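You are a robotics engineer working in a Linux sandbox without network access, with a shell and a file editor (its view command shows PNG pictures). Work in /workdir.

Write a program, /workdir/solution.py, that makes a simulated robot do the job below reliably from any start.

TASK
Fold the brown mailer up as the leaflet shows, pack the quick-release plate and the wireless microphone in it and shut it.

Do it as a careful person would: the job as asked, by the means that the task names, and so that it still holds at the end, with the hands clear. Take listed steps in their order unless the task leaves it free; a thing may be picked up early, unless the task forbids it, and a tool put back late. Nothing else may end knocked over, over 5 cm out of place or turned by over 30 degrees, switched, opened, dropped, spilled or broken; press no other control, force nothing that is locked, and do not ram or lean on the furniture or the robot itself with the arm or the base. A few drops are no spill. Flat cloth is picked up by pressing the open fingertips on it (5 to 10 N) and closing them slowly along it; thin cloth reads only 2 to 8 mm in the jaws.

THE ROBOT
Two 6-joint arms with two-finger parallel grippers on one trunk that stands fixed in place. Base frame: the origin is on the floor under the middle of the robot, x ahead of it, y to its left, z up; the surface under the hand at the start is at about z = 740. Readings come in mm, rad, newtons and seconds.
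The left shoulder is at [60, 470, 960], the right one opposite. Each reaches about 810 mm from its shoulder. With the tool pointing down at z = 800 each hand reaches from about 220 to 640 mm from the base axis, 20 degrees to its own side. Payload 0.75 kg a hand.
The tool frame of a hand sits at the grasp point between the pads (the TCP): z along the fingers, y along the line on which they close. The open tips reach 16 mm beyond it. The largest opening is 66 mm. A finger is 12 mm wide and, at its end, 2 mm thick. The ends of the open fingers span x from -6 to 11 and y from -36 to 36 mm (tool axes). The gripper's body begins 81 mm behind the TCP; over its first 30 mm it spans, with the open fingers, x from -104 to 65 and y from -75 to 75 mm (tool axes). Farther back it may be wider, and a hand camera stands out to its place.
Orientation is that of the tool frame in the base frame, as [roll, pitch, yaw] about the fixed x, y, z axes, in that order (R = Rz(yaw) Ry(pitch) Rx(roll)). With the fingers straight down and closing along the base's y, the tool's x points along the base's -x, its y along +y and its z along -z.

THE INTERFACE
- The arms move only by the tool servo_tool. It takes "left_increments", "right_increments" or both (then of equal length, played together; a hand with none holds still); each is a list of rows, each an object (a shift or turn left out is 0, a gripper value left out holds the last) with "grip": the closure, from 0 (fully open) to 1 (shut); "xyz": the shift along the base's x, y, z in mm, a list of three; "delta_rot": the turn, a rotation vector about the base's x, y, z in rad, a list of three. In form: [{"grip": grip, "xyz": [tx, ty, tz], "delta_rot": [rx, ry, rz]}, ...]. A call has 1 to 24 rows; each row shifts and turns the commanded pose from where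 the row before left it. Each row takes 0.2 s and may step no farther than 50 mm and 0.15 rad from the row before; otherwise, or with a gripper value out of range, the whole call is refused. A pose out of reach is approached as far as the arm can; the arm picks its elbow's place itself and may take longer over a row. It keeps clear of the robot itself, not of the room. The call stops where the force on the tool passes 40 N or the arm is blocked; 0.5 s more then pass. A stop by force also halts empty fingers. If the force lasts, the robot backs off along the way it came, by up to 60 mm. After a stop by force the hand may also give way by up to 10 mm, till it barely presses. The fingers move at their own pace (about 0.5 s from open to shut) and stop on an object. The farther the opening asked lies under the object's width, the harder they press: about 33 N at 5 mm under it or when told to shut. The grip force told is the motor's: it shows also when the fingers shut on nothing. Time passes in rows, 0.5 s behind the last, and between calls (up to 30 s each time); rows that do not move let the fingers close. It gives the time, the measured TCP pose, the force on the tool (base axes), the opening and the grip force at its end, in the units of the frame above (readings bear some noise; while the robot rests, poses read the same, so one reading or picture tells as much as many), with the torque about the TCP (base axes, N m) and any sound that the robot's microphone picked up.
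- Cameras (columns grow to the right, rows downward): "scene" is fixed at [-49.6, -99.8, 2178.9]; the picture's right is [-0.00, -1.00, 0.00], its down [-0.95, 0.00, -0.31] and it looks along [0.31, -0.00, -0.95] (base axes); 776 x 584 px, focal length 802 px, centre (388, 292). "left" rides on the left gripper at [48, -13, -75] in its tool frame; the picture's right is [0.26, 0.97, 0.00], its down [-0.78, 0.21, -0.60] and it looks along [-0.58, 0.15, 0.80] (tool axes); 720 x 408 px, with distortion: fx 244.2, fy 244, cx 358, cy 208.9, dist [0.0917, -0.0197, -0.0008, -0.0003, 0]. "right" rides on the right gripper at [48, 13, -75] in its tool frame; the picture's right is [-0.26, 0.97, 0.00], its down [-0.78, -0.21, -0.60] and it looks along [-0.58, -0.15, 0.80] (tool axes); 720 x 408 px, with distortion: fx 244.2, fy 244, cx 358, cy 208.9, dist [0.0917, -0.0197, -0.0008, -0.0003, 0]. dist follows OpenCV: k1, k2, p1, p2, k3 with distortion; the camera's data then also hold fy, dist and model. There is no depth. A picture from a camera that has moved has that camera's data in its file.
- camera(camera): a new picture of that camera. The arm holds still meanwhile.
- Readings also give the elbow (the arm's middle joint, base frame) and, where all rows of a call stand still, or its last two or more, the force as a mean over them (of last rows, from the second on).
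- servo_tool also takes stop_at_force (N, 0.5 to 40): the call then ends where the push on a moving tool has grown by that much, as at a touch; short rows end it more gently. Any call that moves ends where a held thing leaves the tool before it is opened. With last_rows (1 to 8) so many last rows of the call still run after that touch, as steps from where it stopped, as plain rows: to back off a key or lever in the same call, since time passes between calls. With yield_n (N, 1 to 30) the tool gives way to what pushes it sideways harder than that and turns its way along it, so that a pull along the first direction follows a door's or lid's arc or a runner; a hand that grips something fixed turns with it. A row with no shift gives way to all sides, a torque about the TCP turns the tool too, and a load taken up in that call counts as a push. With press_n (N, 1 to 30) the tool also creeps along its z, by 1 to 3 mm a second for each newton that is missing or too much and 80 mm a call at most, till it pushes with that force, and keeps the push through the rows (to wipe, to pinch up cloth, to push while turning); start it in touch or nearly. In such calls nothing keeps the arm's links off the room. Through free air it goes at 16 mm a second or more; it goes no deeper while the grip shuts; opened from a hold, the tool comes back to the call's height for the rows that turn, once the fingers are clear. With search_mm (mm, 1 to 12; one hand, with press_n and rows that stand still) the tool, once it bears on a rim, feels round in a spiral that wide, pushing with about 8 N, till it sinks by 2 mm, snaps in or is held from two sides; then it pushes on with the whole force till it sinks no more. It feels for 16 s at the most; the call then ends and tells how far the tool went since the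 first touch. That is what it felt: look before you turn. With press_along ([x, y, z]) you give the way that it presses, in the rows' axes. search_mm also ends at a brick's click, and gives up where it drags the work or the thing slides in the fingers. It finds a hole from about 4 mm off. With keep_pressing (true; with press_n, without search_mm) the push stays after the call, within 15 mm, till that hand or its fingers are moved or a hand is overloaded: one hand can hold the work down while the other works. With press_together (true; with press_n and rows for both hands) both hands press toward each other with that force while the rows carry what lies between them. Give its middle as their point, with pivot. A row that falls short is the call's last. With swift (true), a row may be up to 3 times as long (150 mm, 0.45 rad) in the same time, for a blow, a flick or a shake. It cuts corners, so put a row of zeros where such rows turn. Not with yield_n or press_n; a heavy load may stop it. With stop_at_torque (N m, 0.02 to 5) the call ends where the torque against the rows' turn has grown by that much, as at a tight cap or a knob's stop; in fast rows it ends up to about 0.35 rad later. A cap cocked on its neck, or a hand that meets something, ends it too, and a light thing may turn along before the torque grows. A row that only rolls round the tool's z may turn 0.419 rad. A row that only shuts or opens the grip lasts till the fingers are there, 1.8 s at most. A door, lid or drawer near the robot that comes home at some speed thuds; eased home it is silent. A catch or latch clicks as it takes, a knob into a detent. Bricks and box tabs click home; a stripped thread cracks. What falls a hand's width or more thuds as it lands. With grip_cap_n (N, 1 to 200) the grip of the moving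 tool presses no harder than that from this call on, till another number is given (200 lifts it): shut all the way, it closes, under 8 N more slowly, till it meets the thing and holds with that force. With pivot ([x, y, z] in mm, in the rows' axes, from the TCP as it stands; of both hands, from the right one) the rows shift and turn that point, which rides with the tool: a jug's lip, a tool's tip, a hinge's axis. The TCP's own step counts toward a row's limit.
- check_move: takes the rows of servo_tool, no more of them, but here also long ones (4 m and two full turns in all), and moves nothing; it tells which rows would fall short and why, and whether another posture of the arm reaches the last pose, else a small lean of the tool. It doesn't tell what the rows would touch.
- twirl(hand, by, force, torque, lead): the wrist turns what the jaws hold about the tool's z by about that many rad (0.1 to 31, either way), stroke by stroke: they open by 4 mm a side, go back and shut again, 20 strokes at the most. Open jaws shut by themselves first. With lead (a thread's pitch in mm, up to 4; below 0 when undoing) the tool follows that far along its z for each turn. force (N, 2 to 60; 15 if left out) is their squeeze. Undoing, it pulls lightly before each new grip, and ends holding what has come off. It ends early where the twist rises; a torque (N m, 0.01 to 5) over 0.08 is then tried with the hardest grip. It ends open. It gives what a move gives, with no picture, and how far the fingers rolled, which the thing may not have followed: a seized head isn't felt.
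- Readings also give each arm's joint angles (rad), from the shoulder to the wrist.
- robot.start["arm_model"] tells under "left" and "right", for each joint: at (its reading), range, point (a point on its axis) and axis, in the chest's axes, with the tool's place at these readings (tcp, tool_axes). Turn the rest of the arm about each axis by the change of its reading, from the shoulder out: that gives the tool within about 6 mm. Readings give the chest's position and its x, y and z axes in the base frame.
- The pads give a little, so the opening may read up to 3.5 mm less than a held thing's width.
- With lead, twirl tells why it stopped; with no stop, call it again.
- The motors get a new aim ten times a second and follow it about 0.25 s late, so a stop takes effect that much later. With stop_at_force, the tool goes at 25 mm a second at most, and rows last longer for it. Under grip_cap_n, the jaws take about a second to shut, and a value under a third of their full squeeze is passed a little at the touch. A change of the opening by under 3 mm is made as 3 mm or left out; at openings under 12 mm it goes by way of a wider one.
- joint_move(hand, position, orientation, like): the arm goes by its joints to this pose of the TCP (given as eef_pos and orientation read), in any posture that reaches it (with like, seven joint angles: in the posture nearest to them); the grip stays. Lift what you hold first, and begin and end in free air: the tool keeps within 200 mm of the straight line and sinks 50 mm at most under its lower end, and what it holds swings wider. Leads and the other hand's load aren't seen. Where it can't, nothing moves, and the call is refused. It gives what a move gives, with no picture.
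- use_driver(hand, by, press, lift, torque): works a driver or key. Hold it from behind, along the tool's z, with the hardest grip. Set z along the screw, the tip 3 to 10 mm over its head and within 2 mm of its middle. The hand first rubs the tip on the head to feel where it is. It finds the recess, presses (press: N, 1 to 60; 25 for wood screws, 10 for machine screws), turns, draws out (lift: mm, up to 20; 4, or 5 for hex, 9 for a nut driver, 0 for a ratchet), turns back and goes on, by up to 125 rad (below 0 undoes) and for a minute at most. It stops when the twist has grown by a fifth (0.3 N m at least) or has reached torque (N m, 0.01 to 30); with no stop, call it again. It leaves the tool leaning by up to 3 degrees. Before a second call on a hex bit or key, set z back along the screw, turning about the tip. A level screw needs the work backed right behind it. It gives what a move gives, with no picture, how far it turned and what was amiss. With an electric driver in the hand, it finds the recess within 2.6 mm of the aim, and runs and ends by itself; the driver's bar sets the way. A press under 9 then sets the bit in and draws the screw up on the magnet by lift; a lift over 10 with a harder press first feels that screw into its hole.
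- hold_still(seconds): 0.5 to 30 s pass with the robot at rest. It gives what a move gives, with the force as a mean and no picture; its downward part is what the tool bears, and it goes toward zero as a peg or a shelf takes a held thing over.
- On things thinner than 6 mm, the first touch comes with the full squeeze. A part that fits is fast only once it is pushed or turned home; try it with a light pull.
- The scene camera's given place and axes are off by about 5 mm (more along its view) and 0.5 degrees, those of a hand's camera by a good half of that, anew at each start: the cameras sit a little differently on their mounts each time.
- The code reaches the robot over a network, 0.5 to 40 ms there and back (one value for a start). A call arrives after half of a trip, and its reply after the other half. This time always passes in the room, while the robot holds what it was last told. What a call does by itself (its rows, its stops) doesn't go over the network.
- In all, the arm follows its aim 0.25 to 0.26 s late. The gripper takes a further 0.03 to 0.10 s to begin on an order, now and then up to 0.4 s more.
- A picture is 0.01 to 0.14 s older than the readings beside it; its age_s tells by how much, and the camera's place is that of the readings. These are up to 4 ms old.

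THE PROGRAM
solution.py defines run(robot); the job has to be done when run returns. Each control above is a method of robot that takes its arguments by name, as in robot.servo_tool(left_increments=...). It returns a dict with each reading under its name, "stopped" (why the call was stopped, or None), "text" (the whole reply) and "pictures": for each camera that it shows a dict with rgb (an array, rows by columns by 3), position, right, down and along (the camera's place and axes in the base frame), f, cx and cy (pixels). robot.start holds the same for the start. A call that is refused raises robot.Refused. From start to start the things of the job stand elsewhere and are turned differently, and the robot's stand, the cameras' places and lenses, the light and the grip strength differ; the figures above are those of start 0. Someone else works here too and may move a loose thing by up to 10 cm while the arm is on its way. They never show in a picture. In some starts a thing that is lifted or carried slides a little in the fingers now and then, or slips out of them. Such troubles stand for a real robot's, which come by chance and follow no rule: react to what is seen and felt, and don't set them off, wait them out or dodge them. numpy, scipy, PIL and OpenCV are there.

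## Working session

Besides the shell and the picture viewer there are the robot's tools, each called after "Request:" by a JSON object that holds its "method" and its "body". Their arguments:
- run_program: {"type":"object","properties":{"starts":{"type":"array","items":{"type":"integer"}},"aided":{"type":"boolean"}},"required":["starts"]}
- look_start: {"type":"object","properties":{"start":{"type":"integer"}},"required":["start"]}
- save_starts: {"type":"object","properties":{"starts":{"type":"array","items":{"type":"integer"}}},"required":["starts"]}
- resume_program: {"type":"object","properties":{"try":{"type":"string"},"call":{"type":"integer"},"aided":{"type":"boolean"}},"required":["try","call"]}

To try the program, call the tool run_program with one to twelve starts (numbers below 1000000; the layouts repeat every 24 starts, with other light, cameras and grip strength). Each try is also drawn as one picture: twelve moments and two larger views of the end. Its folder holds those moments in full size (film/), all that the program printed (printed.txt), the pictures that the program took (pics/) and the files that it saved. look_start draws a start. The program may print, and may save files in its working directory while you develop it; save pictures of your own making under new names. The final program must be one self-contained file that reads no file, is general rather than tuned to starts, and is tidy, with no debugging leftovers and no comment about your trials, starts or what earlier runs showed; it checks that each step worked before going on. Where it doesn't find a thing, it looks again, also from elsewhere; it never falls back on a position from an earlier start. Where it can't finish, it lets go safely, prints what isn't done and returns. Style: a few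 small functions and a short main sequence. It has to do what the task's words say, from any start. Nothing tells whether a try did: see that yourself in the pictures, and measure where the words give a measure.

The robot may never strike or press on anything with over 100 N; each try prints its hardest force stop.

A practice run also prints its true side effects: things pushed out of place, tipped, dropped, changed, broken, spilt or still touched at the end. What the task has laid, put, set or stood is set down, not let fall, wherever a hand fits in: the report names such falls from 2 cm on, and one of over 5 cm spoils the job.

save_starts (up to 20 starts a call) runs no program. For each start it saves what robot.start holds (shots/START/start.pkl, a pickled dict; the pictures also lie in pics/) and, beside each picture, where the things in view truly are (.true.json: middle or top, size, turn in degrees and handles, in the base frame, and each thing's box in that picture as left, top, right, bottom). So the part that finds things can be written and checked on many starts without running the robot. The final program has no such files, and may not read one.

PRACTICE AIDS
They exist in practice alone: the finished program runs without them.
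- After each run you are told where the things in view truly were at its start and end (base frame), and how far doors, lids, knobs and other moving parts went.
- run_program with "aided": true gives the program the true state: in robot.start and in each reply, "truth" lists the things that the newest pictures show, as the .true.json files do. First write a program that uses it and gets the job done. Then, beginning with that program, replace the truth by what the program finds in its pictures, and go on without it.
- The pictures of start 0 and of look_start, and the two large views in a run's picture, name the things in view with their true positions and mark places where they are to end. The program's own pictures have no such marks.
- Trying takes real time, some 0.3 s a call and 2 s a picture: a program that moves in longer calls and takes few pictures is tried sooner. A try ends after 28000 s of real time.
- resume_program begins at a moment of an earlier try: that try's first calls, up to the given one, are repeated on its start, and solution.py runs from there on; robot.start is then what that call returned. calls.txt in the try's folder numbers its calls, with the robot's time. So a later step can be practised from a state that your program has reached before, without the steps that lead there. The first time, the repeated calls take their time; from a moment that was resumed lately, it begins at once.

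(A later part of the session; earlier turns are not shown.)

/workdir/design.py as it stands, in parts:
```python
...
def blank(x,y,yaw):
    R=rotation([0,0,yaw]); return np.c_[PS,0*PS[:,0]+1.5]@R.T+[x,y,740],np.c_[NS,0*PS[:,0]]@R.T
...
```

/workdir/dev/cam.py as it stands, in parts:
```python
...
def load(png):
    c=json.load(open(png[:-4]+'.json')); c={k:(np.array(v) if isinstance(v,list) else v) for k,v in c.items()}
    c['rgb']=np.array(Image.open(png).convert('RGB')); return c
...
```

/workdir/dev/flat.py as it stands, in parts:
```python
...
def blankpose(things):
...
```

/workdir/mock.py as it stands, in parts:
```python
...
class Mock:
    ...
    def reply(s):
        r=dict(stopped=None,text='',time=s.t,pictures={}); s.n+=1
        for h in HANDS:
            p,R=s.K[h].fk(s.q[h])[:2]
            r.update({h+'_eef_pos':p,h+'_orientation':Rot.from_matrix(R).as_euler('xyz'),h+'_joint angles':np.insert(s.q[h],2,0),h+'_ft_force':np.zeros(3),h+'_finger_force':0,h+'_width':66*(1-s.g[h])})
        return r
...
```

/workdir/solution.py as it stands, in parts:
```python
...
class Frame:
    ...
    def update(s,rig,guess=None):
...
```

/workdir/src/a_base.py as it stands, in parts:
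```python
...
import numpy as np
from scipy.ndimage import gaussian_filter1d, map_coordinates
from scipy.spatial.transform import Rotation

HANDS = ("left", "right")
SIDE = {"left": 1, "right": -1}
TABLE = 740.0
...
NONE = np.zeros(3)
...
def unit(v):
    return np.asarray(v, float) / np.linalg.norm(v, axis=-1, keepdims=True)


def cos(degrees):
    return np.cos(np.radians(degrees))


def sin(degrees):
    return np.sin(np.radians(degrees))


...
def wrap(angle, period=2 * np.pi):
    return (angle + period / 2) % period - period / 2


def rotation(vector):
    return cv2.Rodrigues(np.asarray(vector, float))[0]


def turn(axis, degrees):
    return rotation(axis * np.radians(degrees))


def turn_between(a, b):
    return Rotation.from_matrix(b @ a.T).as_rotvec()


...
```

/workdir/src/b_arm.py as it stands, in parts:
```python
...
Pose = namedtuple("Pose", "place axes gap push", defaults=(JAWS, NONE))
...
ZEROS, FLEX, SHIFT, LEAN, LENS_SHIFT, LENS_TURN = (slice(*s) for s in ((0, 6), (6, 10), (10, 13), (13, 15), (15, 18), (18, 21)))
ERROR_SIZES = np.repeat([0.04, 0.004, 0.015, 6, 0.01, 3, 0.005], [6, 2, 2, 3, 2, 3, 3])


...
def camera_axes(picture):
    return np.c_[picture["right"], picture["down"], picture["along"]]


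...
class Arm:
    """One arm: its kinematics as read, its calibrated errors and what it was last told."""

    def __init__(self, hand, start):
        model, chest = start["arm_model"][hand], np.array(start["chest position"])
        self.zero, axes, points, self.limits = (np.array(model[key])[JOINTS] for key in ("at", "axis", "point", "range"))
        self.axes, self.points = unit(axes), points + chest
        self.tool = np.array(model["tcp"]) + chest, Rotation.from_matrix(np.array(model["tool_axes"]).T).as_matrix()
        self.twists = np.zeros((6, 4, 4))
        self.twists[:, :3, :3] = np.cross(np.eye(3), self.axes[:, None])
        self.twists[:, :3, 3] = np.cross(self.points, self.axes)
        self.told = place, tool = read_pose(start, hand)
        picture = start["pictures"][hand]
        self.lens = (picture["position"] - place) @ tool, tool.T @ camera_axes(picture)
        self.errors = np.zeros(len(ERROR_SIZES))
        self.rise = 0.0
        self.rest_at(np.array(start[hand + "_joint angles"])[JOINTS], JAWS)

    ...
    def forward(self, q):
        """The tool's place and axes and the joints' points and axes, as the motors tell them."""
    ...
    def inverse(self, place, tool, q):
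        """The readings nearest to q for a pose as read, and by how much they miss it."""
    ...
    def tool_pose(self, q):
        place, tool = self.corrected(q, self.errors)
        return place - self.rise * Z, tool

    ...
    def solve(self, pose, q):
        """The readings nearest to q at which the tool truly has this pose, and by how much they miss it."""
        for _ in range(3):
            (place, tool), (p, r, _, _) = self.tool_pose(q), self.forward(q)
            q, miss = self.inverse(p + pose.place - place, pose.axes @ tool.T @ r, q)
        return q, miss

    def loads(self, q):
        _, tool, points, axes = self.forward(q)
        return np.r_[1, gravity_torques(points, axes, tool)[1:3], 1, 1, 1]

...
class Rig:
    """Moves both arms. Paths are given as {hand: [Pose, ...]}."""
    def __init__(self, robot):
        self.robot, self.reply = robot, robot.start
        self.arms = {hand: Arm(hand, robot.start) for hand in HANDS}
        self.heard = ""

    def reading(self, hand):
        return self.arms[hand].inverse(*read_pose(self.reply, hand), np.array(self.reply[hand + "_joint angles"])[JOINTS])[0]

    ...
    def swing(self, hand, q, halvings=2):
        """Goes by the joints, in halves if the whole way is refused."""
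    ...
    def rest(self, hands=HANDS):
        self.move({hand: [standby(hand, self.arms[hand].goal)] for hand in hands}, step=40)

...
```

```bash
cd /workdir && cat > src/c_things.py <<'E'


# ---------------------------------------------------------------- things

Panel = namedtuple("Panel", "parent hinge axis outline")
Aim = namedtuple("Aim", "tip axes gap finger push", defaults=(0, 0, NONE))


def mirrored(half):
    return half + [(-u, v) for u, v in half[::-1] if u]


def slab(width, length):
    return {"base": Panel(None, NONE, X, mirrored([(width / 2, length / 2), (width / 2, -length / 2)]))}


def mailer_panels():
    """The flat blank, with u to the right and v toward the lid. Outlines run clockwise."""
    panels = slab(196.4, 123)
    panels["front"] = Panel("base", -61.5 * Y, -X, mirrored([(95, -61.5), (95, -124.3), (10, -124.3), (7, -117.2), (0, -114.3)]))
    panels["back"] = Panel("base", 61.5 * Y, X, mirrored([(95, 124.5), (95, 61.5)]))
    panels["lid"] = Panel("back", 124.5 * Y, X, mirrored([(87.3, 244.3), (87.3, 124.5)]))
    panels["tuck"] = Panel("lid", 244.3 * Y, X, mirrored([(61, 301.7), (69, 300), (75.5, 295.5), (79.8, 289), (81.3, 281), (81.3, 244.3)]))
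    ear = [(95, 124), (128, 120), (151.5, 106), (151.5, 68), (148.5, 65.3), (95, 65.3)]
    wing = [(87.3, 237.3), (140.2, 219), (140.2, 176), (130, 161.5), (120.5, 150), (108.5, 137), (98, 130), (87.3, 127)]
    inner = [(168, 59), (228, 55), (228, 45), (231, 43), (231, 23), (228, 21)]
    for side, out in (("left ", -1), ("right ", 1)):
        for name, parent, outline in (
                ("front ear", "front", [(u, -v) for u, v in ear[::-1]]), ("back ear", "back", ear), ("wing", "lid", wing),
                ("outer", "base", [(98.2, 63.5), (161.3, 63.5), (161.3, -63.5), (98.2, -63.5)]),
                ("top", side + "outer", [(161.3, 59), (168, 59), (168, -59), (161.3, -59)]),
                ("inner", side + "top", inner + [(u, -v) for u, v in inner[::-1]])):
            panels[side + name] = Panel(parent, out * outline[0][0] * X, -out * Y, [(out * u, v) for u, v in outline[::out]])
    return panels


def edge_samples(outline, spacing=6):
    """Points along an outline, each with the direction of its edge."""
    corners = np.c_[outline, np.zeros(len(outline))]
    for a, b in zip(corners, np.roll(corners, -1, axis=0)):
        length = np.linalg.norm(b - a)
        count = int(max(1, (length - 4) / spacing)) * (length > 7)
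        for k in range(count):
            yield a + unit(b - a) * (2 + (length - 4) * (k + 0.5) / count), unit(b - a)


def card_contrast(step):
    return step @ [0.83, 0.67, -1.25]


def blue_contrast(step):
    return step @ [-0.5, 0, 0.5]


def dark_contrast(step):
    return step @ [-0.15, -0.15, -0.15]


class Thing:
    """Flat panels hinged to each other, and where and how they are believed to lie.

    `contrast` tells how much a step in log colour, from outside to inside, looks like the thing's outline.
    """

    def __init__(self, name, panels, thickness, contrast):
        self.name, self.panels, self.thickness, self.contrast = name, panels, thickness, contrast
        self.pose = np.zeros(3)
        self.folds = dict.fromkeys(panels, 0.0)
        samples = [(k, *sample) for k, panel in enumerate(panels.values()) for sample in edge_samples(panel.outline)]
        self.owners, self.samples, self.tangents = map(np.array, zip(*samples))
        self.chart = np.full((640, 640), -1, np.int16)
        for k, panel in enumerate(panels.values()):
            cv2.fillPoly(self.chart, [np.int32(16 * (np.array(panel.outline) + 320))], k, shift=4)

    def frames(self):
        """For each panel, the turn and the shift that take it from the flat to where it is."""
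        frames = {None: (rotation(self.pose[2] * Z), np.r_[self.pose[:2], TABLE + self.thickness / 2])}
        for name, panel in self.panels.items():
            axes, origin = frames[panel.parent]
            folded = axes @ turn(panel.axis, self.folds[name])
            frames[name] = folded, origin + (axes - folded) @ panel.hinge
        return tuple(map(np.array, zip(*list(frames.values())[1:])))

    def points(self):
        axes, origins = self.frames()
        return np.einsum("nij,nj->ni", axes[self.owners], self.samples) + origins[self.owners]

    def first_hits(self, eye, points):
        """Which panel (or -1) the rays from the eye through the points meet first, and how far beyond the points."""
        axes, origins = self.frames()
        starts, rays = np.einsum("ki,kij->kj", eye - origins, axes)[:, None], unit(points - eye) @ axes
        depths = -starts[..., 2] / (rays[..., 2] + 1e-9)
        u, v, _ = np.clip(starts + depths[..., None] * rays + 320.5, 0, 639).astype(int).transpose(2, 0, 1)
        depths[(self.chart[v, u] != np.arange(len(axes))[:, None]) | (depths < 0)] = np.inf
        nearest = depths.min(axis=0)
        return np.where(np.isinf(nearest), -1, depths.argmin(axis=0)), nearest - np.linalg.norm(points - eye, axis=1)

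    def edges(self, eye):
        """The samples that lie on edges seen from the eye: their numbers, places and directions, and which are outline."""
        axes, points = self.frames()[0], self.points()
        normals = axes[self.owners, :, 2]
        tangents = np.einsum("nij,nj->ni", axes[self.owners], self.tangents)
        outward, rays = np.cross(normals, tangents), unit(points - eye)
        facing = np.sum(rays * normals, axis=1, keepdims=True)
        across = unit(np.cross(rays, tangents)) * np.sign(facing)
        rims = points + normals * np.sign(np.sum(across * normals, axis=1, keepdims=True)) * self.thickness / 2
        behind, depth = self.first_hits(eye, rims + 2 * across)
        flush = (np.abs(np.sum(axes[behind, :, 2] * normals, axis=1)) > 0.96) & (depth < 8)
        seen = (self.first_hits(eye, points - 2 * outward)[0] == self.owners) & (depth > -6) & ~flush & (np.abs(facing[:, 0]) > 0.1)
        return np.flatnonzero(seen), rims[seen], tangents[seen], across[seen], behind[seen] < 0

    def paths(self, hands, *aims, pose=None):
        """Turns aims for the right fingertips, in the thing's frame, into paths. The left hand mirrors them."""
        x, y, yaw = self.pose if pose is None else pose

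        def reach(aim, side):
            frame = rotation(yaw * Z) * [-side, 1, 1]
            place = aim.tip - aim.axes @ [4, aim.finger * aim.gap / 2, 16]
            return Pose(frame @ place + [x, y, TABLE], frame @ aim.axes * [1, -side, 1], aim.gap, frame @ aim.push)
        return {hand: [reach(aim, SIDE[hand]) for aim in aims] for hand in HANDS if hand in hands}
E
cat > src/d_see.py <<'E'


# ---------------------------------------------------------------- seeing

FINGERS = ([(0, 105), (295, 125), (300, 170), (190, 385), (150, 408), (0, 408)],
           [(425, 165), (460, 160), (600, 245), (720, 262), (720, 408), (465, 408)], [(0, 0), (720, 0), (720, 3), (0, 3)])
GRIPPER = [(0, 0, 0, 15), (0, 35, -10, 25), (0, -35, -10, 25), (0, 40, -50, 35), (0, -40, -50, 35), (0, 50, -90, 35),
           (0, -50, -90, 35), (45, 0, -85, 28), (0, 0, -125, 50), (-80, 0, -125, 42), (0, 0, -175, 42)]

Edges = namedtuple("Edges", "numbers pixels normals strength")


class Post:
    """The fixed camera and its calibrated errors."""

    sizes = np.array([6, 6, 12, 0.01, 0.01, 0.01])

    def __init__(self, picture):
        self.place, self.axes, self.errors = picture["position"], camera_axes(picture), np.zeros(6)

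    def camera_pose(self, _, errors):
        return self.place + self.axes @ errors[:3], self.axes @ rotation(errors[3:])


def arm_balls(arm, q):
    """Balls (x, y, z, radius) that cover an arm."""
    points, (place, axes), gripper = arm.forward(q)[2], arm.tool_pose(q), np.array(GRIPPER, float)
    links = np.r_[np.linspace(points[1], points[2], 8), np.linspace(points[2], points[4], 8)]
    return np.r_[np.c_[links, np.full(len(links), 48)], np.c_[gripper[:, :3] @ axes.T + place, gripper[:, 3]]]


class View:
    """A picture, where its camera truly is and what the robot hides in it. Hand pictures need open jaws."""

    def __init__(self, rig, camera):
        self.picture = picture = rig.robot.camera(camera=camera)["pictures"][camera]
        self.colour = np.log(cv2.GaussianBlur(picture["rgb"].astype(np.float32), (0, 0), 0.7) + 12)
        self.hidden = np.zeros(self.colour.shape[:2], np.uint8)
        self.balls = np.concatenate([arm_balls(arm, arm.q) for hand, arm in rig.arms.items() if hand != camera])
        self.mount, self.q, self.nudge = rig.arms.get(camera, rig.post), None, np.zeros(6)
        if camera in HANDS:
            tool = camera_axes(picture) @ self.mount.lens[1].T
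            self.q = self.mount.inverse(picture["position"] - tool @ self.mount.lens[0], tool, self.mount.q)[0]
            for outline in FINGERS:
                cv2.fillPoly(self.hidden, [np.int32([(360 + SIDE[camera] * (x - 360), y) for x, y in outline])], 1)
        self.reset()

    def reset(self):
        self.calibrated, self.nudge[:] = self.mount.camera_pose(self.q, self.mount.errors), 0

    def pose(self):
        return self.calibrated[0] + self.nudge[:3], rotation(self.nudge[3:]) @ self.calibrated[1]

    def project(self, points):
        (eye, axes), lens = self.pose(), self.picture
        local = (points - eye) @ axes
        x, y = (local[:, :2] / np.maximum(local[:, 2], 0.4 * np.linalg.norm(local, axis=1))[:, None]).T
        k1, k2, p1, p2, k3 = lens.get("dist", np.zeros(5))
        r = x * x + y * y
        gain = 1 + r * (k1 + r * (k2 + r * k3))
        x, y = x * gain + 2 * p1 * x * y + p2 * (r + 2 * x * x), y * gain + p1 * (r + 2 * y * y) + 2 * p2 * x * y
        return np.c_[lens["cx"] + lens["f"] * x, lens["cy"] + lens.get("fy", lens["f"]) * y]

    def shows(self, points):
        """Which points lie in the picture with no part of the robot before them."""
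        eye, axes = self.pose()
        rays, centres = unit(points - eye), self.balls[:, :3] - eye
        along = np.clip(rays @ centres.T, 0, np.linalg.norm(points - eye, axis=1)[:, None])
        clear = np.sum(centres ** 2, axis=1) - 2 * along * (rays @ centres.T) + along ** 2 > self.balls[:, 3] ** 2
        return clear.all(axis=1) & (rays @ axes[:, 2] > 0.45) & ~self.read(self.project(points)[None])[1][0]

    def read(self, pixels):
        """The log colours at a grid of pixels, and which of them are hidden."""
        pixels = pixels.astype(np.float32)
        return (cv2.remap(self.colour, pixels, None, cv2.INTER_LINEAR, borderMode=cv2.BORDER_REPLICATE),
                cv2.remap(self.hidden, pixels, None, cv2.INTER_NEAREST, borderValue=1) > 0)

    def edges(self, thing, reach):
        """How much the picture looks like the thing's edges, each half pixel up to `reach` from where they should be."""
        numbers, rims, tangents, across, outline = thing.edges(self.pose()[0])
        shown = self.shows(rims) if len(rims) else np.zeros(0, bool)
        if not shown.any():
            return Edges(numbers[shown], np.zeros((0, 2)), np.zeros((0, 2)), np.zeros((0, 4 * reach + 1)))
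        pixels = self.project(rims[shown])
        along = unit(self.project((rims + tangents)[shown]) - pixels)
        normals = along[:, ::-1] * [1, -1]
        normals *= np.sign(np.sum((self.project((rims + across)[shown]) - pixels) * normals, axis=1))[:, None]
        line = pixels[:, None] + normals[:, None] * np.arange(-reach - 3, reach + 3.1, 0.5)[:, None]
        colours, hidden = zip(*(self.read(line + k * along[:, None]) for k in (-1, 0, 1)))
        steps = -8 * gaussian_filter1d(np.mean(colours, axis=0), 2, axis=1, order=1)
        strength = np.where(outline[shown, None], thing.contrast(steps), 0.6 * np.abs(steps[..., 1]))
        strength[cv2.dilate(np.uint8(hidden[1]), np.ones((1, 7))) > 0] = 0
        return Edges(numbers[shown], pixels, normals, np.clip(strength[:, 6:-6], 0, None))


def edge_system(views, thing, knobs, reach):
    """The edge strengths of all views, and how many pixels each edge moves when a knob is turned by its size."""
    edges = [view.edges(thing, reach) for view in views]

    def positions():
        points = thing.points()
        return np.concatenate([np.sum(view.project(points[e.numbers]) * e.normals, axis=1) for view, e in zip(views, edges)])
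    before, columns = positions(), []
    for values, key, size in knobs:
        values[key] += size / 100
        columns.append(100 * (positions() - before))
        values[key] -= size / 100
    return np.concatenate([e.strength for e in edges]), np.array(columns).T


def turn_knobs(knobs, amounts):
    for (values, key, size), amount in zip(knobs, amounts):
        values[key] += size * amount
    return amounts


def search(views, thing, knobs, reach=45):
    """Turns the knobs, by up to a few of their sizes, to where the most edges fall on the model's."""
    strength, motion = edge_system(views, thing, knobs, reach)
    if not len(strength):
        return np.zeros(len(knobs))
    strength = np.pad(np.minimum(cv2.dilate(strength, np.ones((1, 7))), 0.25), ((0, 0), (1, 1)))
    random = np.random.default_rng(0)
    tries = 0.7 * random.normal(size=(3000, len(knobs)))
    for _ in range(8):
        columns = np.clip(np.rint(2 * (tries @ motion.T + reach)) + 1, 0, 4 * reach + 2).astype(int)
        scores = strength[np.arange(len(motion)), columns].sum(axis=1) - 0.15 * np.sum(tries ** 2, axis=1)
        best = tries[np.argsort(-scores)[:60]]
        a, b, c = best[random.integers(60, size=(3, 1200))]
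        tries = np.r_[best, a + (b - c) / 2 + 0.02 * random.normal(size=a.shape)]
    return turn_knobs(knobs, best[0])


def refine(views, thing, knobs, turned=0):
    """Settles the knobs on the nearest edges. Returns which samples have an edge, and the information on the knobs."""
    turned = turned + np.zeros(len(knobs))
    for spread in (4, 3, 2, 1.5, 1.2, 1):
        reach = int(3 * spread)
        strength, motion = edge_system(views, thing, knobs, reach)
        offsets = np.linspace(-reach, reach, 4 * reach + 1)[1:-1]
        before, middle, after = strength[:, :-2], strength[:, 1:-1], strength[:, 2:]
        merit = ((middle >= before) & (middle > after)) * np.minimum(middle, 0.3) * np.exp(-(offsets / spread) ** 2 / 4.5)
        peak = np.arange(len(merit)), merit.argmax(axis=1)
        misses = offsets[peak[1]] + np.clip((before - after) / (before - 2 * middle + after - 1e-9), -1, 1)[peak] / 4
        weights = (merit[peak] > 0) * np.clip((middle[peak] - 0.04) / 0.12, 0, 1) / (1 + (misses / spread) ** 2) ** 2
        information = motion.T @ (motion * weights[:, None]) + np.eye(len(knobs))
        turned += turn_knobs(knobs, np.linalg.solve(information, motion.T @ (weights * misses) - turned))
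    return weights > 0.25, information


def find(views, thing, tolerance, cell=3.0):
    """Puts a flat thing where on the table its outline shows best. Returns the mean strength of that outline."""
    grid = np.stack(np.meshgrid(np.arange(20, 860, cell), np.arange(-650, 650, cell), TABLE + thing.thickness / 2), axis=-1)[:, :, 0]
    directions = np.arange(16) * 22.5
    maps, cover = np.zeros((16, *grid.shape[:2]), np.float32), np.zeros(grid.shape[:2], np.float32)
    disc = cv2.getStructuringElement(cv2.MORPH_ELLIPSE, (2 * round(tolerance / cell) + 1,) * 2)
    for view in views:
        points = grid.reshape(-1, 3)
        colour = cv2.GaussianBlur(view.read(view.project(points).reshape(*cover.shape, 2))[0], (0, 0), 0.7)
        shown = view.shows(points) & (unit(points - view.pose()[0])[:, 2] < -0.35)
        shown = cv2.erode(np.uint8(shown).reshape(cover.shape), np.ones((5, 5)))
        by_y, by_x = np.gradient(colour, axis=(0, 1))
        for k, angle in enumerate(directions):
            strength = thing.contrast(-3 * (cos(angle) * by_x + sin(angle) * by_y))
            maps[k] += cv2.dilate(np.float32(shown * np.clip(strength, 0, 0.25)), disc) * shown
        cover += shown
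    maps /= cover + 1
    thing.pose[:] = 0
    _, rims, _, across, outline = thing.edges(np.array([0, 0, 1e5]))
    rims, facings = rims[outline][::2, :2], np.degrees(np.arctan2(across[:, 1], across[:, 0]))[outline][::2]
    margin = int(np.linalg.norm(rims, axis=1).max() / cell) + 1
    maps, best = np.pad(maps, ((0, 0), (margin, margin), (margin, margin))), 0
    for yaw in np.linspace(-180, 180, max(36, margin), endpoint=False):
        corners = margin + np.rint(rims @ turn(Z, yaw)[:2, :2].T / cell).astype(int)
        score = sum(maps[round((facing + yaw) / 22.5) % 16, j:j + cover.shape[0], i:i + cover.shape[1]]
                    for (i, j), facing in zip(corners, facings)) / len(rims)
        if score.max() > best:
            best, thing.pose[:] = score.max(), (*points[score.argmax(), :2], np.radians(yaw))
    return best


def calibrate(views, blank, doubt):
    """Fits each picture alone to the flat blank, then finds the errors of arms and cameras that explain them together."""
    sightings, sizes = [], doubt * np.repeat([15, 0.05], 3)
    for view in views:
        knobs = [(view.nudge, k, size) for k, size in enumerate(sizes)]
        found, information = refine([view], blank, knobs, search([view], blank, knobs))
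        if found.sum() > max(30, 0.4 * len(found)):
            spread = np.linalg.inv(information) * np.outer(sizes, sizes) + np.diag(np.repeat([0.4, 0.0015], 3) ** 2)
            sightings.append((view, *view.pose(), np.linalg.cholesky(np.linalg.inv(spread)).T))
    mounts = list(dict.fromkeys(view.mount for view in views))
    centre = np.r_[blank.pose[:2], TABLE]

    def split(x):
        parts = np.split(x, np.cumsum([len(mount.sizes) for mount in mounts]))
        return {mount: part * mount.sizes for mount, part in zip(mounts, parts)}, parts[-1] * [50, 50, 0.2]

    def misfits(x):
        errors, moved = split(x)
        back = rotation(-moved[2] * Z)
        for view, place, axes, weight in sightings:
            p, r = view.mount.camera_pose(view.q, errors[view.mount])
            miss = weight @ np.r_[back @ (p - centre - moved * [1, 1, 0]) + centre - place, turn_between(axes, back @ r)]
            yield miss * np.sqrt(np.log1p(miss @ miss / 24) / (miss @ miss / 24 + 1e-12))
    start = np.concatenate([mount.errors / mount.sizes for mount in mounts] + [NONE])
    x = least_squares(lambda x: np.concatenate([x, *misfits(x)]), start, method="lm", ftol=1e-4).x
    errors, moved = split(x)
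    blank.pose += moved
    for mount in mounts:
        mount.errors = errors[mount]
    for view in views:
        view.reset()
    return [(sighting[0], np.linalg.norm(miss)) for sighting, miss in zip(sightings, misfits(x))]
E
python3 - <<'E'
s=open('/workdir/src/a_base.py').read()
s=s.replace("from scipy.ndimage import gaussian_filter1d, map_coordinates\n","from scipy.ndimage import gaussian_filter1d\nfrom scipy.optimize import least_squares\n")
open('/workdir/src/a_base.py','w').write(s)
s=open('/workdir/src/b_arm.py').read()
s=s.replace("ERROR_SIZES = np.repeat([0.04, 0.004, 0.015, 6, 0.01, 3, 0.005], [6, 2, 2, 3, 2, 3, 3])\n","")
s=s.replace('''what it was last told."""

''','''what it was last told."""

    sizes = np.repeat([0.04, 0.004, 0.015, 6, 0.01, 3, 0.005], [6, 2, 2, 3, 2, 3, 3])

''').replace("np.zeros(len(ERROR_SIZES))","np.zeros(len(self.sizes))")
s=s.replace('''        self.heard = ""

''','''        self.post = Post(robot.start["pictures"]["scene"])
        self.heard = ""

''')
open('/workdir/src/b_arm.py','w').write(s)
E
cat > /workdir/src/x_survey.py <<'E'
import pickle
SURVEY=[(1.0, 0.1, 1.7, 0.0, 1.8, -0.4),(0.3, 0.0, 1.6, -0.3, 1.5, -1.6),(0.6, 0.3, 1.6, -0.5, 1.1, -0.8),(0.5, -0.3, 1.9, 0.4, 1.6, 0.1),(0.8, 0.0, 1.8, -0.3, 1.7, 0.6),(0.2, 0.5, 1.2, 0.4, 1.2, 1.6)]
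def run(robot):
    rig=Rig(robot); rig.rest(); log=[]; fr=[]; cam=robot.camera; T={}
    class R:
        Refused=robot.Refused; joint_move=robot.joint_move; servo_tool=robot.servo_tool
        def camera(camera):
            r=cam(camera=camera); log.append(dict(camera=camera,picture=r['pictures'][camera],q={h:a.q for h,a in rig.arms.items()})); T.update({t['name']:t for t in r.get('truth',[])}); return r
    rig.robot=R
    for h,s in SIDE.items():
        a=rig.arms[h]; q0=a.q
        for q in SURVEY:
            q=np.array(q)*[s,1,1,s,1,s]; p=a.q; rig.swing(h,q); View(rig,h); fr.append((h,p,q,rig.reading(h),a.loads(q)))
        rig.swing(h,q0)
    View(rig,'scene')
    pickle.dump(dict(start=robot.start,log=log,truth=T,fr=fr),open('survey.pkl','wb')); print('t',rig.reply['time'])
E
cd /workdir; cat src/[a-d]_*.py src/x_survey.py > solution.py; python3 -c "exec(open('solution.py').read())"; python3 - <<'E'
import pickle,numpy as np
d=pickle.load(open('/workdir/shots/0/start.pkl','rb')); print(np.array(d['arm_model']['right']['axis']).round(2).tolist())
E
```

```text
[[0.0, 0.0, 1.0], [-0.51, 0.86, 0.0], [0.0, 0.0, 0.0], [-0.51, 0.86, 0.0], [0.85, 0.5, -0.14], [-0.51, 0.86, -0.0], [-0.01, -0.01, -1.0]]
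```

```bash
cd /workdir; sed -i 's/q=np.array(q)\*\[s,1,1,s,1,s\]/q=np.array(q)/' src/x_survey.py; cat src/[a-d]_*.py src/x_survey.py > solution.py
```

```text
(no output)
```

Request:
{"method": "run_program", "body": {"starts": [24,29,32,38], "aided": true}}

```text
start 24: the program ran to its end; ended at 25 s after 28 calls; force stops 0; side effects: none; picture: runs/066_start24/film.png
truly, at the start (base frame, mm): brown mailer middle [332.0, -108.0, 741.0], turned -110.0 degrees; quick-release plate middle [480.0, 315.0, 748.0], turned 138.0 degrees; brown mailer inside top [336.0, -109.0, 743.0], turned -110.0 degrees; wireless microphone middle [400.0, -347.0, 749.0], turned 119.0 degrees; brown mailer right back ear middle [376.0, -254.0, 741.0], turned to 0.0 degrees (shut 90.0, open 0.0); brown mailer left inner wall middle [402.0, 79.0, 741.0], turned to 0.0 degrees (shut 90.0, open 0.0); brown mailer left wall top middle [390.0, 47.0, 741.0], turned to 0.0 degrees (shut 90.0, open 0.0); brown mailer left front ear middle [289.0, 39.0, 741.0], turned to -0.0 degrees (shut 90.0, open 0.0); brown mailer right outer wall middle [287.0, -230.0, 741.0], turned to 0.0 degrees (shut 90.0, open 0.0); brown mailer left outer wall middle [378.0, 14.0, 741.0], turned to 0.0 degrees (shut 90.0, open 0.0); brown mailer right wall top middle [275.0, -262.0, 741.0], turned to 0.0 degrees (shut 90.0, open 0.0); brown mailer back wall middle [420.0, -140.0, 741.0], turned to -0.0 degrees (shut 90.0, open 0.0); brown mailer right inner wall middle [263.0, -295.0, 741.0], turned to 0.0 degrees (shut 90.0, open 0.0); brown mailer right lid wing middle [468.0, -276.0, 741.0], turned to 0.0 degrees (shut 90.0, open 0.0); brown mailer lid middle [505.0, -172.0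, 741.0], turned to -0.0 degrees (shut 90.0, open 0.0); brown mailer right front ear middle [204.0, -191.0, 741.0], turned to -0.0 degrees (shut 90.0, open 0.0)
truly, at the end (base frame, mm): brown mailer middle [332.0, -108.0, 741.0], turned -110.0 degrees; quick-release plate middle [480.0, 315.0, 748.0], turned 138.0 degrees; brown mailer inside top [336.0, -109.0, 743.0], turned -110.0 degrees; wireless microphone middle [400.0, -347.0, 749.0], turned 119.0 degrees; brown mailer right inner wall middle [263.0, -295.0, 741.0], turned to 0.0 degrees (shut 90.0, open 0.0); brown mailer right back ear middle [376.0, -254.0, 741.0], turned to 0.0 degrees (shut 90.0, open 0.0); brown mailer right wall top middle [275.0, -262.0, 741.0], turned to 0.0 degrees (shut 90.0, open 0.0); brown mailer right outer wall middle [287.0, -230.0, 741.0], turned to 0.0 degrees (shut 90.0, open 0.0); brown mailer right lid wing middle [468.0, -276.0, 741.0], turned to 0.0 degrees (shut 90.0, open 0.0); brown mailer right front ear middle [204.0, -191.0, 741.0], turned to -0.0 degrees (shut 90.0, open 0.0); brown mailer back wall middle [420.0, -140.0, 741.0], turned to -0.0 degrees (shut 90.0, open 0.0); brown mailer lid middle [505.0, -172.0, 741.0], turned to -0.0 degrees (shut 90.0, open 0.0); brown mailer left inner wall middle [402.0, 79.0, 741.0], turned to 0.0 degrees (shut 90.0, open 0.0); brown mailer front wall middle [245.0, -76.0, 741.0], turned to 0.0 degrees (shut 90.0, open 0.0); brown mailer tuck flap middle [588.0, -202.0, 741.0], turned to -0.0 degrees (shut 90.0, open 0.0); brown mailer left wall top middle [390.0, 47.0, 741.0], turned to 0.0 degrees (shut 90.0, open 0.0)
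truly, parts that move: brown mailer right back ear turns from 90 (shut) to 0 (open) degrees: 0 at the start, 0 to 0 on the way, 0 at the end; brown mailer left inner wall turns from 90 (shut) to 0 (open) degrees: 0 at the start, 0 to 0 on the way, 0 at the end; brown mailer left wall top turns from 90 (shut) to 0 (open) degrees: 0 at the start, 0 to 0 on the way, 0 at the end; brown mailer left front ear turns from 90 (shut) to 0 (open) degrees: -0 at the start, -0 to -0 on the way, -0 at the end; brown mailer right outer wall turns from 90 (shut) to 0 (open) degrees: 0 at the start, 0 to 0 on the way, 0 at the end; brown mailer left outer wall turns from 90 (shut) to 0 (open) degrees: 0 at the start, 0 to 0 on the way, 0 at the end; brown mailer right wall top turns from 90 (shut) to 0 (open) degrees: 0 at the start, 0 to 0 on the way, 0 at the end; brown mailer back wall turns from 90 (shut) to 0 (open) degrees: -0 at the start, -0 to -0 on the way, -0 at the end
t 24.7

start 29: the program ran to its end; ended at 26 s after 28 calls; force stops 0; side effects: none; picture: runs/066_start29/film.png
truly, at the start (base frame, mm): brown mailer middle [357.0, 32.0, 741.0], turned -96.0 degrees; quick-release plate middle [603.0, 224.0, 748.0], turned 65.0 degrees; brown mailer inside top [361.0, 32.0, 743.0], turned -96.0 degrees; wireless microphone middle [421.0, -226.0, 749.0], turned 139.0 degrees; brown mailer right wall top middle [340.0, -132.0, 741.0], turned to 0.0 degrees (shut 90.0, open 0.0); brown mailer right outer wall middle [343.0, -97.0, 741.0], turned to 0.0 degrees (shut 90.0, open 0.0); brown mailer right inner wall middle [336.0, -166.0, 741.0], turned to 0.0 degrees (shut 90.0, open 0.0); brown mailer right front ear middle [253.0, -80.0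, 741.0], turned to -0.0 degrees (shut 90.0, open 0.0); brown mailer right back ear middle [435.0, -99.0, 741.0], turned to 0.0 degrees (shut 90.0, open 0.0); brown mailer front wall middle [265.0, 42.0, 741.0], turned to 0.0 degrees (shut 90.0, open 0.0); brown mailer back wall middle [450.0, 22.0, 741.0], turned to -0.0 degrees (shut 90.0, open 0.0); brown mailer right lid wing middle [530.0, -97.0, 741.0], turned to 0.0 degrees (shut 90.0, open 0.0); brown mailer lid middle [540.0, 12.0, 741.0], turned to -0.0 degrees (shut 90.0, open 0.0); brown mailer left outer wall middle [371.0, 161.0, 741.0], turned to 0.0 degrees (shut 90.0, open 0.0); brown mailer left front ear middle [279.0, 163.0, 741.0], turned to -0.0 degrees (shut 90.0, open 0.0); brown mailer left back ear middle [461.0, 144.0, 741.0], turned to 0.0 degrees (shut 90.0, open 0.0)
truly, at the end (base frame, mm): brown mailer middle [357.0, 32.0, 741.0], turned -96.0 degrees; quick-release plate middle [603.0, 224.0, 748.0], turned 65.0 degrees; brown mailer inside top [361.0, 32.0, 743.0], turned -96.0 degrees; wireless microphone middle [421.0, -226.0, 749.0], turned 139.0 degrees; brown mailer left inner wall middle [378.0, 230.0, 741.0], turned to 0.0 degrees (shut 90.0, open 0.0); brown mailer left wall top middle [374.0, 196.0, 741.0], turned to 0.0 degrees (shut 90.0, open 0.0); brown mailer right inner wall middle [336.0, -166.0, 741.0], turned to 0.0 degrees (shut 90.0, open 0.0); brown mailer left outer wall middle [371.0, 161.0, 741.0], turned to 0.0 degrees (shut 90.0, open 0.0); brown mailer left front ear middle [279.0, 163.0, 741.0], turned to -0.0 degrees (shut 90.0, open 0.0); brown mailer right wall top middle [340.0, -132.0, 741.0], turned to 0.0 degrees (shut 90.0, open 0.0); brown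 mailer left back ear middle [461.0, 144.0, 741.0], turned to 0.0 degrees (shut 90.0, open 0.0); brown mailer right outer wall middle [343.0, -97.0, 741.0], turned to 0.0 degrees (shut 90.0, open 0.0); brown mailer right back ear middle [435.0, -99.0, 741.0], turned to 0.0 degrees (shut 90.0, open 0.0); brown mailer right front ear middle [253.0, -80.0, 741.0], turned to -0.0 degrees (shut 90.0, open 0.0); brown mailer front wall middle [265.0, 42.0, 741.0], turned to 0.0 degrees (shut 90.0, open 0.0); brown mailer left lid wing middle [553.0, 122.0, 741.0], turned to 0.0 degrees (shut 90.0, open 0.0)
truly, parts that move: brown mailer right wall top turns from 90 (shut) to 0 (open) degrees: 0 at the start, 0 to 0 on the way, 0 at the end; brown mailer right outer wall turns from 90 (shut) to 0 (open) degrees: 0 at the start, 0 to 0 on the way, 0 at the end; brown mailer right inner wall turns from 90 (shut) to 0 (open) degrees: 0 at the start, 0 to 0 on the way, 0 at the end; brown mailer right front ear turns from 90 (shut) to 0 (open) degrees: -0 at the start, -0 to -0 on the way, -0 at the end; brown mailer right back ear turns from 90 (shut) to 0 (open) degrees: 0 at the start, 0 to 0 on the way, 0 at the end; brown mailer front wall turns from 90 (shut) to 0 (open) degrees: 0 at the start, 0 to 0 on the way, 0 at the end; brown mailer back wall turns from 90 (shut) to 0 (open) degrees: -0 at the start, -0 to -0 on the way, -0 at the end; brown mailer right lid wing turns from 90 (shut) to 0 (open) degrees: 0 at the start, 0 to 0 on the way, 0 at the end
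t 25.5

start 32: the program ran to its end; ended at 25 s after 28 calls; force stops 0; side effects: none; picture: runs/066_start32/film.png
truly, at the start (base frame, mm): brown mailer middle [442.0, -37.0, 741.0], turned 134.0 degrees; quick-release plate middle [502.0, 281.0, 748.0], turned 161.0 degrees; brown mailer inside top [440.0, -40.0, 743.0], turned 134.0 degrees; wireless microphone middle [451.0, -497.0, 749.0], turned -141.0 degrees; brown mailer right outer wall middle [352.0, 57.0, 741.0], turned to 0.0 degrees (shut 90.0, open 0.0); brown mailer right wall top middle [328.0, 82.0, 741.0], turned to 0.0 degrees (shut 90.0, open 0.0); brown mailer right inner wall middle [304.0, 106.0, 741.0], turned to 0.0 degrees (shut 90.0, open 0.0); brown mailer right front ear middle [423.0, 115.0, 741.0], turned to -0.0 degrees (shut 90.0, open 0.0); brown mailer right back ear middle [291.0, -13.0, 741.0], turned to 0.0 degrees (shut 90.0, open 0.0); brown mailer lid middle [310.0, -165.0, 741.0], turned to -0.0 degrees (shut 90.0, open 0.0); brown mailer front wall middle [509.0, 28.0, 741.0], turned to 0.0 degrees (shut 90.0, open 0.0); brown mailer back wall middle [375.0, -102.0, 741.0], turned to -0.0 degrees (shut 90.0, open 0.0); brown mailer tuck flap middle [247.0, -226.0, 741.0], turned to -0.0 degrees (shut 90.0, open 0.0); brown mailer left lid wing middle [386.0, -245.0, 741.0], turned to 0.0 degrees (shut 90.0, open 0.0); brown mailer right lid wing middle [232.0, -87.0, 741.0], turned to 0.0 degrees (shut 90.0, open 0.0); brown mailer left back ear middle [462.0, -189.0, 741.0], turned to 0.0 degrees (shut 90.0, open 0.0)
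truly, at the end (base frame, mm): brown mailer middle [442.0, -37.0, 741.0], turned 134.0 degrees; quick-release plate middle [502.0, 281.0, 748.0], turned 161.0 degrees; brown mailer inside top [440.0, -40.0, 743.0], turned 134.0 degrees; wireless microphone middle [451.0, -497.0, 749.0], turned -141.0 degrees; brown mailer left lid wing middle [386.0, -245.0, 741.0], turned to 0.0 degrees (shut 90.0, open 0.0); brown mailer tuck flap middle [247.0, -226.0, 741.0], turned to -0.0 degrees (shut 90.0, open 0.0); brown mailer lid middle [310.0, -165.0, 741.0], turned to -0.0 degrees (shut 90.0, open 0.0); brown mailer left back ear middle [462.0, -189.0, 741.0], turned to 0.0 degrees (shut 90.0, open 0.0); brown mailer right inner wall middle [304.0, 106.0, 741.0], turned to 0.0 degrees (shut 90.0, open 0.0); brown mailer right front ear middle [423.0, 115.0, 741.0], turned to -0.0 degrees (shut 90.0, open 0.0); brown mailer back wall middle [375.0, -102.0, 741.0], turned to -0.0 degrees (shut 90.0, open 0.0); brown mailer right wall top middle [328.0, 82.0, 741.0], turned to 0.0 degrees (shut 90.0, open 0.0); brown mailer right lid wing middle [232.0, -87.0, 741.0], turned to 0.0 degrees (shut 90.0, open 0.0); brown mailer right outer wall middle [352.0, 57.0, 741.0], turned to 0.0 degrees (shut 90.0, open 0.0); brown mailer left wall top middle [557.0, -155.0, 741.0], turned to 0.0 degrees (shut 90.0, open 0.0); brown mailer left outer wall middle [533.0, -130.0, 741.0], turned to 0.0 degrees (shut 90.0, open 0.0)
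truly, parts that move: brown mailer right outer wall turns from 90 (shut) to 0 (open) degrees: 0 at the start, 0 to 0 on the way, 0 at the end; brown mailer right wall top turns from 90 (shut) to 0 (open) degrees: 0 at the start, 0 to 0 on the way, 0 at the end; brown mailer right inner wall turns from 90 (shut) to 0 (open) degrees: 0 at the start, 0 to 0 on the way, 0 at the end; brown mailer right front ear turns from 90 (shut) to 0 (open) degrees: -0 at the start, -0 to -0 on the way, -0 at the end; brown mailer right back ear turns from 90 (shut) to 0 (open) degrees: 0 at the start, 0 to 0 on the way, 0 at the end; brown mailer lid turns from 90 (shut) to 0 (open) degrees: -0 at the start, -0 to -0 on the way, -0 at the end; brown mailer front wall turns from 90 (shut) to 0 (open) degrees: 0 at the start, 0 to 0 on the way, 0 at the end; brown mailer back wall turns from 90 (shut) to 0 (open) degrees: -0 at the start, -0 to -0 on the way, -0 at the end
t 25.1

start 38: the program ran to its end; ended at 24 s after 28 calls; force stops 0; side effects: none; picture: runs/066_start38/film.png
truly, at the start (base frame, mm): brown mailer middle [396.0, -49.0, 741.0], turned 56.0 degrees; quick-release plate middle [394.0, 257.0, 748.0], turned 61.0 degrees; brown mailer inside top [393.0, -47.0, 743.0], turned 56.0 degrees; wireless microphone middle [299.0, -385.0, 749.0], turned -87.0 degrees; brown mailer right back ear middle [390.0, 104.0, 741.0], turned to 0.0 degrees (shut 90.0, open 0.0); brown mailer right outer wall middle [470.0, 58.0, 741.0], turned to 0.0 degrees (shut 90.0, open 0.0); brown mailer right wall top middle [489.0, 87.0, 741.0], turned to 0.0 degrees (shut 90.0, open 0.0); brown mailer right lid wing middle [306.0, 147.0, 741.0], turned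 to 0.0 degrees (shut 90.0, open 0.0); brown mailer right inner wall middle [509.0, 115.0, 741.0], turned to 0.0 degrees (shut 90.0, open 0.0); brown mailer back wall middle [319.0, 4.0, 741.0], turned to -0.0 degrees (shut 90.0, open 0.0); brown mailer lid middle [244.0, 55.0, 741.0], turned to -0.0 degrees (shut 90.0, open 0.0); brown mailer right front ear middle [541.0, 0.0, 741.0], turned to -0.0 degrees (shut 90.0, open 0.0); brown mailer left front ear middle [403.0, -202.0, 741.0], turned to -0.0 degrees (shut 90.0, open 0.0); brown mailer left inner wall middle [284.0, -213.0, 741.0], turned to 0.0 degrees (shut 90.0, open 0.0); brown mailer left wall top middle [303.0, -185.0, 741.0], turned to 0.0 degrees (shut 90.0, open 0.0); brown mailer left outer wall middle [323.0, -156.0, 741.0], turned to 0.0 degrees (shut 90.0, open 0.0)
truly, at the end (base frame, mm): brown mailer middle [396.0, -49.0, 741.0], turned 56.0 degrees; quick-release plate middle [394.0, 257.0, 748.0], turned 61.0 degrees; brown mailer inside top [393.0, -47.0, 743.0], turned 56.0 degrees; wireless microphone middle [299.0, -385.0, 749.0], turned -87.0 degrees; brown mailer left inner wall middle [284.0, -213.0, 741.0], turned to 0.0 degrees (shut 90.0, open 0.0); brown mailer left front ear middle [403.0, -202.0, 741.0], turned to -0.0 degrees (shut 90.0, open 0.0); brown mailer left wall top middle [303.0, -185.0, 741.0], turned to 0.0 degrees (shut 90.0, open 0.0); brown mailer left outer wall middle [323.0, -156.0, 741.0], turned to 0.0 degrees (shut 90.0, open 0.0); brown mailer right lid wing middle [306.0, 147.0, 741.0], turned to 0.0 degrees (shut 90.0, open 0.0); brown mailer right back ear middle [390.0, 104.0, 741.0], turned to 0.0 degrees (shut 90.0, open 0.0); leaflet middle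 [601.0, -459.0, 873.0], turned -85.0 degrees; brown mailer left back ear middle [252.0, -98.0, 741.0], turned to 0.0 degrees (shut 90.0, open 0.0); brown mailer front wall middle [473.0, -101.0, 741.0], turned to 0.0 degrees (shut 90.0, open 0.0); brown mailer right inner wall middle [509.0, 115.0, 741.0], turned to 0.0 degrees (shut 90.0, open 0.0); brown mailer tuck flap middle [172.0, 105.0, 741.0], turned to -0.0 degrees (shut 90.0, open 0.0); brown mailer right wall top middle [489.0, 87.0, 741.0], turned to 0.0 degrees (shut 90.0, open 0.0)
truly, parts that move: brown mailer right back ear turns from 90 (shut) to 0 (open) degrees: 0 at the start, 0 to 0 on the way, 0 at the end; brown mailer right outer wall turns from 90 (shut) to 0 (open) degrees: 0 at the start, 0 to 0 on the way, 0 at the end; brown mailer right wall top turns from 90 (shut) to 0 (open) degrees: 0 at the start, 0 to 0 on the way, 0 at the end; brown mailer right lid wing turns from 90 (shut) to 0 (open) degrees: 0 at the start, 0 to 0 on the way, 0 at the end; brown mailer right inner wall turns from 90 (shut) to 0 (open) degrees: 0 at the start, 0 to 0 on the way, 0 at the end; brown mailer back wall turns from 90 (shut) to 0 (open) degrees: -0 at the start, -0 to -0 on the way, -0 at the end; brown mailer lid turns from 90 (shut) to 0 (open) degrees: -0 at the start, -0 to -0 on the way, -0 at the end; brown mailer right front ear turns from 90 (shut) to 0 (open) degrees: -0 at the start, -0 to -0 on the way, -0 at the end
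t 24.4
```

```bash
ls -d /workdir/runs/06[6-9]*
```

```text
/workdir/runs/066_start24
/workdir/runs/066_start29
/workdir/runs/066_start32
/workdir/runs/066_start38
```

```bash
cd /workdir; ls -l --time-style=full-iso runs/066_*/survey.pkl runs/066_*/solution.py | cut -c44-; cat > dev/lib.py <<'E'
import pickle,sys,time,glob,os
exec(''.join(open(f).read() for f in sorted(glob.glob('/workdir/src/[a-d]_*.py'))))
np.set_printoptions(suppress=True,precision=1,linewidth=170)
sys.path.insert(0,'/workdir/dev'); from flat import blankpose
class Fake:
    def __init__(s,start): s.start=start
    def camera(s,camera): return dict(pictures={camera:s.next})
def views_of(rig,log):
    out=[]
    for L in log:
        rig.robot.next=L['picture']
        for h,q in L['q'].items(): rig.arms[h].q=q
        out.append(View(rig,L['camera'])); out[-1].name=L['camera']
    return out
def draw(view,things,scale=1):
    im=cv2.resize(view.picture['rgb'][...,::-1],None,fx=scale,fy=scale,interpolation=cv2.INTER_CUBIC)
    for t in things:
        e=view.edges(t,2)
        for p,s in zip(e.pixels,e.strength.max(1) if len(e.pixels) else []): cv2.circle(im,tuple(np.int32(((p+.5)*scale-.5)*16).tolist()),16,(0,200,0) if s>.08 else (0,0,255),-1,shift=4)
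    return im
def sheet(ims,cols,path,size=None):
    size=size or ims[0].shape[1::-1]; ims=[cv2.resize(i,size,interpolation=cv2.INTER_AREA) for i in ims]; ims+=[ims[0]*0]*(-len(ims)%cols)
    cv2.imwrite(path,np.vstack([np.hstack(ims[i:i+cols]) for i in range(0,len(ims),cols)]))
def things(): return Thing('mailer',mailer_panels(),3,card_contrast),Thing('plate',slab(50,90),17,blue_contrast),Thing('mic',slab(46,50),18,dark_contrast)
E
cat > t10.py <<'E'
exec(open('dev/lib.py').read())
for f in sys.argv[1:]:
    D=pickle.load(open(f+'/survey.pkl','rb')); rig=Rig(Fake(D['start'])); V=views_of(rig,D['log']); box,plate,mic=things(); T=D['truth']; tp=np.array(blankpose(T.values()))
    err=lambda t,p,per=2*np.pi: np.r_[(t.pose-p)[:2],np.degrees(wrap((t.pose-p)[2],per))]
    t=time.time(); s=find(V,box,12); print(f,'find %.3f'%s,err(box,tp),'%.1fs'%(time.time()-t))
    for d in (1,.3):
        t=time.time(); r=calibrate(V,box,d); print('  cal',err(box,tp),' '.join(f'{v.name[0]}{m:.0f}' for v,m in r),'%.1fs'%(time.time()-t))
    for th,n,per in ((plate,'quick-release plate',np.pi),(mic,'wireless microphone',np.pi/2)):
        p=np.r_[T[n]['centre'][:2],np.radians(T[n]['yaw'])]; t=time.time(); s=find(V,th,6); e0=err(th,p,per)
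        kn=[(th.pose,k,z) for k,z in enumerate((6,6,.2))]; found,_=refine(V,th,kn,search(V,th,kn,15)); print('  ',th.name,'%.3f'%s,e0,err(th,p,np.pi),found.sum(),len(found),'%.1fs'%(time.time()-t))
    sheet([draw(v,(box,plate,mic)) for v in V[:12]],3,'v/s_'+f.split('start')[1]+'.png',(600,340))
E
python3 t10.py runs/066_*
```

```text
5 03:46:02.525853891 +0000 runs/066_start24/solution.py
5 03:47:20.619706622 +0000 runs/066_start24/survey.pkl
5 03:46:15.601747621 +0000 runs/066_start29/solution.py
5 03:47:31.560774004 +0000 runs/066_start29/survey.pkl
5 03:46:14.060927693 +0000 runs/066_start32/solution.py
5 03:47:32.103707042 +0000 runs/066_start32/survey.pkl
5 03:46:09.328188805 +0000 runs/066_start38/solution.py
5 03:47:27.083706858 +0000 runs/066_start38/survey.pklTraceback (most recent call last):
  File "/workdir/t10.py", line 5, in <module>
    t=time.time(); s=find(V,box,12); print(f,'find %.3f'%s,err(box,tp),'%.1fs'%(time.time()-t))
                     ~~~~^^^^^^^^^^
  File "<string>", line 576, in find
  File "<string>", line 486, in shows
  File "<string>", line 491, in read
cv2.error: OpenCV(4.12.0) /io/opencv/modules/imgproc/src/imgwarp.cpp:1713: error: (-215:Assertion failed) dst.cols < SHRT_MAX && dst.rows < SHRT_MAX && src.cols < SHRT_MAX && src.rows < SHRT_MAX in function 'remap'
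```

```bash
cd /workdir; python3 - <<'E'
s=open('src/d_see.py').read()
s=s.replace('''        return clear.all(axis=1) & (rays @ axes[:, 2] > 0.45) & ~self.read(self.project(points)[None])[1][0]

    def read(self, pixels):
        """The log colours at a grid of pixels, and which of them are hidden."""
        pixels = pixels.astype(np.float32)
        return (cv2.remap(self.colour, pixels, None, cv2.INTER_LINEAR, borderMode=cv2.BORDER_REPLICATE),
                cv2.remap(self.hidden, pixels, None, cv2.INTER_NEAREST, borderValue=1) > 0)
''','''        return clear.all(axis=1) & (rays @ axes[:, 2] > 0.45) & ~self.hides(self.project(points))

    def hides(self, pixels):
        x, y = np.clip(pixels + 0.5, 0, np.subtract(self.hidden.shape[::-1], 1)).astype(int).T
        return self.hidden[y, x].T > 0

    def read(self, pixels):
        return cv2.remap(self.colour, pixels.astype(np.float32), None, cv2.INTER_LINEAR, borderMode=cv2.BORDER_REPLICATE)
''')
s=s.replace("        self.hidden = np.zeros(self.colour.shape[:2], np.uint8)\n","        self.hidden = np.pad(np.zeros(np.subtract(self.colour.shape[:2], 6), np.uint8), 3, constant_values=1)\n")
s=s.replace(", [(0, 0), (720, 0), (720, 3), (0, 3)])",")")
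s=s.replace('''        colours, hidden = zip(*(self.read(line + k * along[:, None]) for k in (-1, 0, 1)))
        steps = -8 * gaussian_filter1d(np.mean(colours, axis=0), 2, axis=1, order=1)
''','''        colours = sum(self.read(line + k * along[:, None]) for k in (-1, 0, 1)) / 3
        steps = -8 * gaussian_filter1d(colours, 2, axis=1, order=1)
''').replace("np.uint8(hidden[1])","np.uint8(self.hides(line))").replace(".reshape(*cover.shape, 2))[0]",".reshape(*cover.shape, 2))")
open('src/d_see.py','w').write(s)
E
python3 t10.py runs/066_*
```

```text
runs/066_start24 find 0.187 [ 2.5 -8.2  0.2] 1.3s
  cal [ 2.  -0.7 -0. ] l1 l2 l2 l0 r1 r1 r1 r2 r2 r2 s2 1.3s
  cal [ 2.1 -0.5 -0. ] l1 l2 l2 l0 r1 r1 r1 r1 r1 r1 s1 0.8s
   plate 0.201 [ 8. -2.  2.] [ 3.1 -2.  -0.4] 136 198 1.0s
   mic 0.192 [19.  9.  1.] [ 4.9  1.7 -0. ] 52 95 0.9s
runs/066_start29 find 0.185 [-4.  -4.  -0.1] 1.3s
  cal [4.7 2.4 0.1] l1 l2 l2 l2 l1 r1 r1 r2 r2 r1 s1 1.3s
  cal [4.9 2.6 0.1] l1 l1 l2 l2 l1 r1 r1 r1 r2 r1 s1 0.9s
   plate 0.201 [ 5.  2. -5.] [ 5.1  2.9 -0. ] 212 241 1.1s
   mic 0.182 [10.  2.  1.] [  7.4   1.4 -89.3] 49 112 1.1s
runs/066_start32 find 0.124 [-5.3  1.8  0.5] 1.6s
  cal [-12.7  -0.   -0.1] l1 l1 l2 r1 r2 r1 r2 r1 s1 1.5s
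  cal [-13.7   0.7  -0. ] l1 l1 l1 l1 r1 r2 r1 r2 r1 s1 0.9s
   plate 0.199 [-8.  2. -1.] [-11.7  -1.3  -0.9] 107 199 1.1s
   mic 0.192 [-11.   6.  -9.] [-10.5   3.2  88.8] 61 112 1.0s
runs/066_start38 find 0.153 [-4.3  2.  -1.4] 1.5s
  cal [ 6.5  0.8 -0. ] l2 l1 l1 l1 l1 r2 r1 r1 r1 r1 s1 1.4s
  cal [ 6.6  0.7 -0. ] l2 l1 l1 l1 l1 r1 r1 r1 r1 r0 s1 0.8s
   plate 0.187 [13.  5. -1.] [ 6.6 -0.5  0.1] 122 165 1.1s
   mic 0.181 [18.  8.  7.] [21.3  4.4 -4. ] 37 112 1.0s
```

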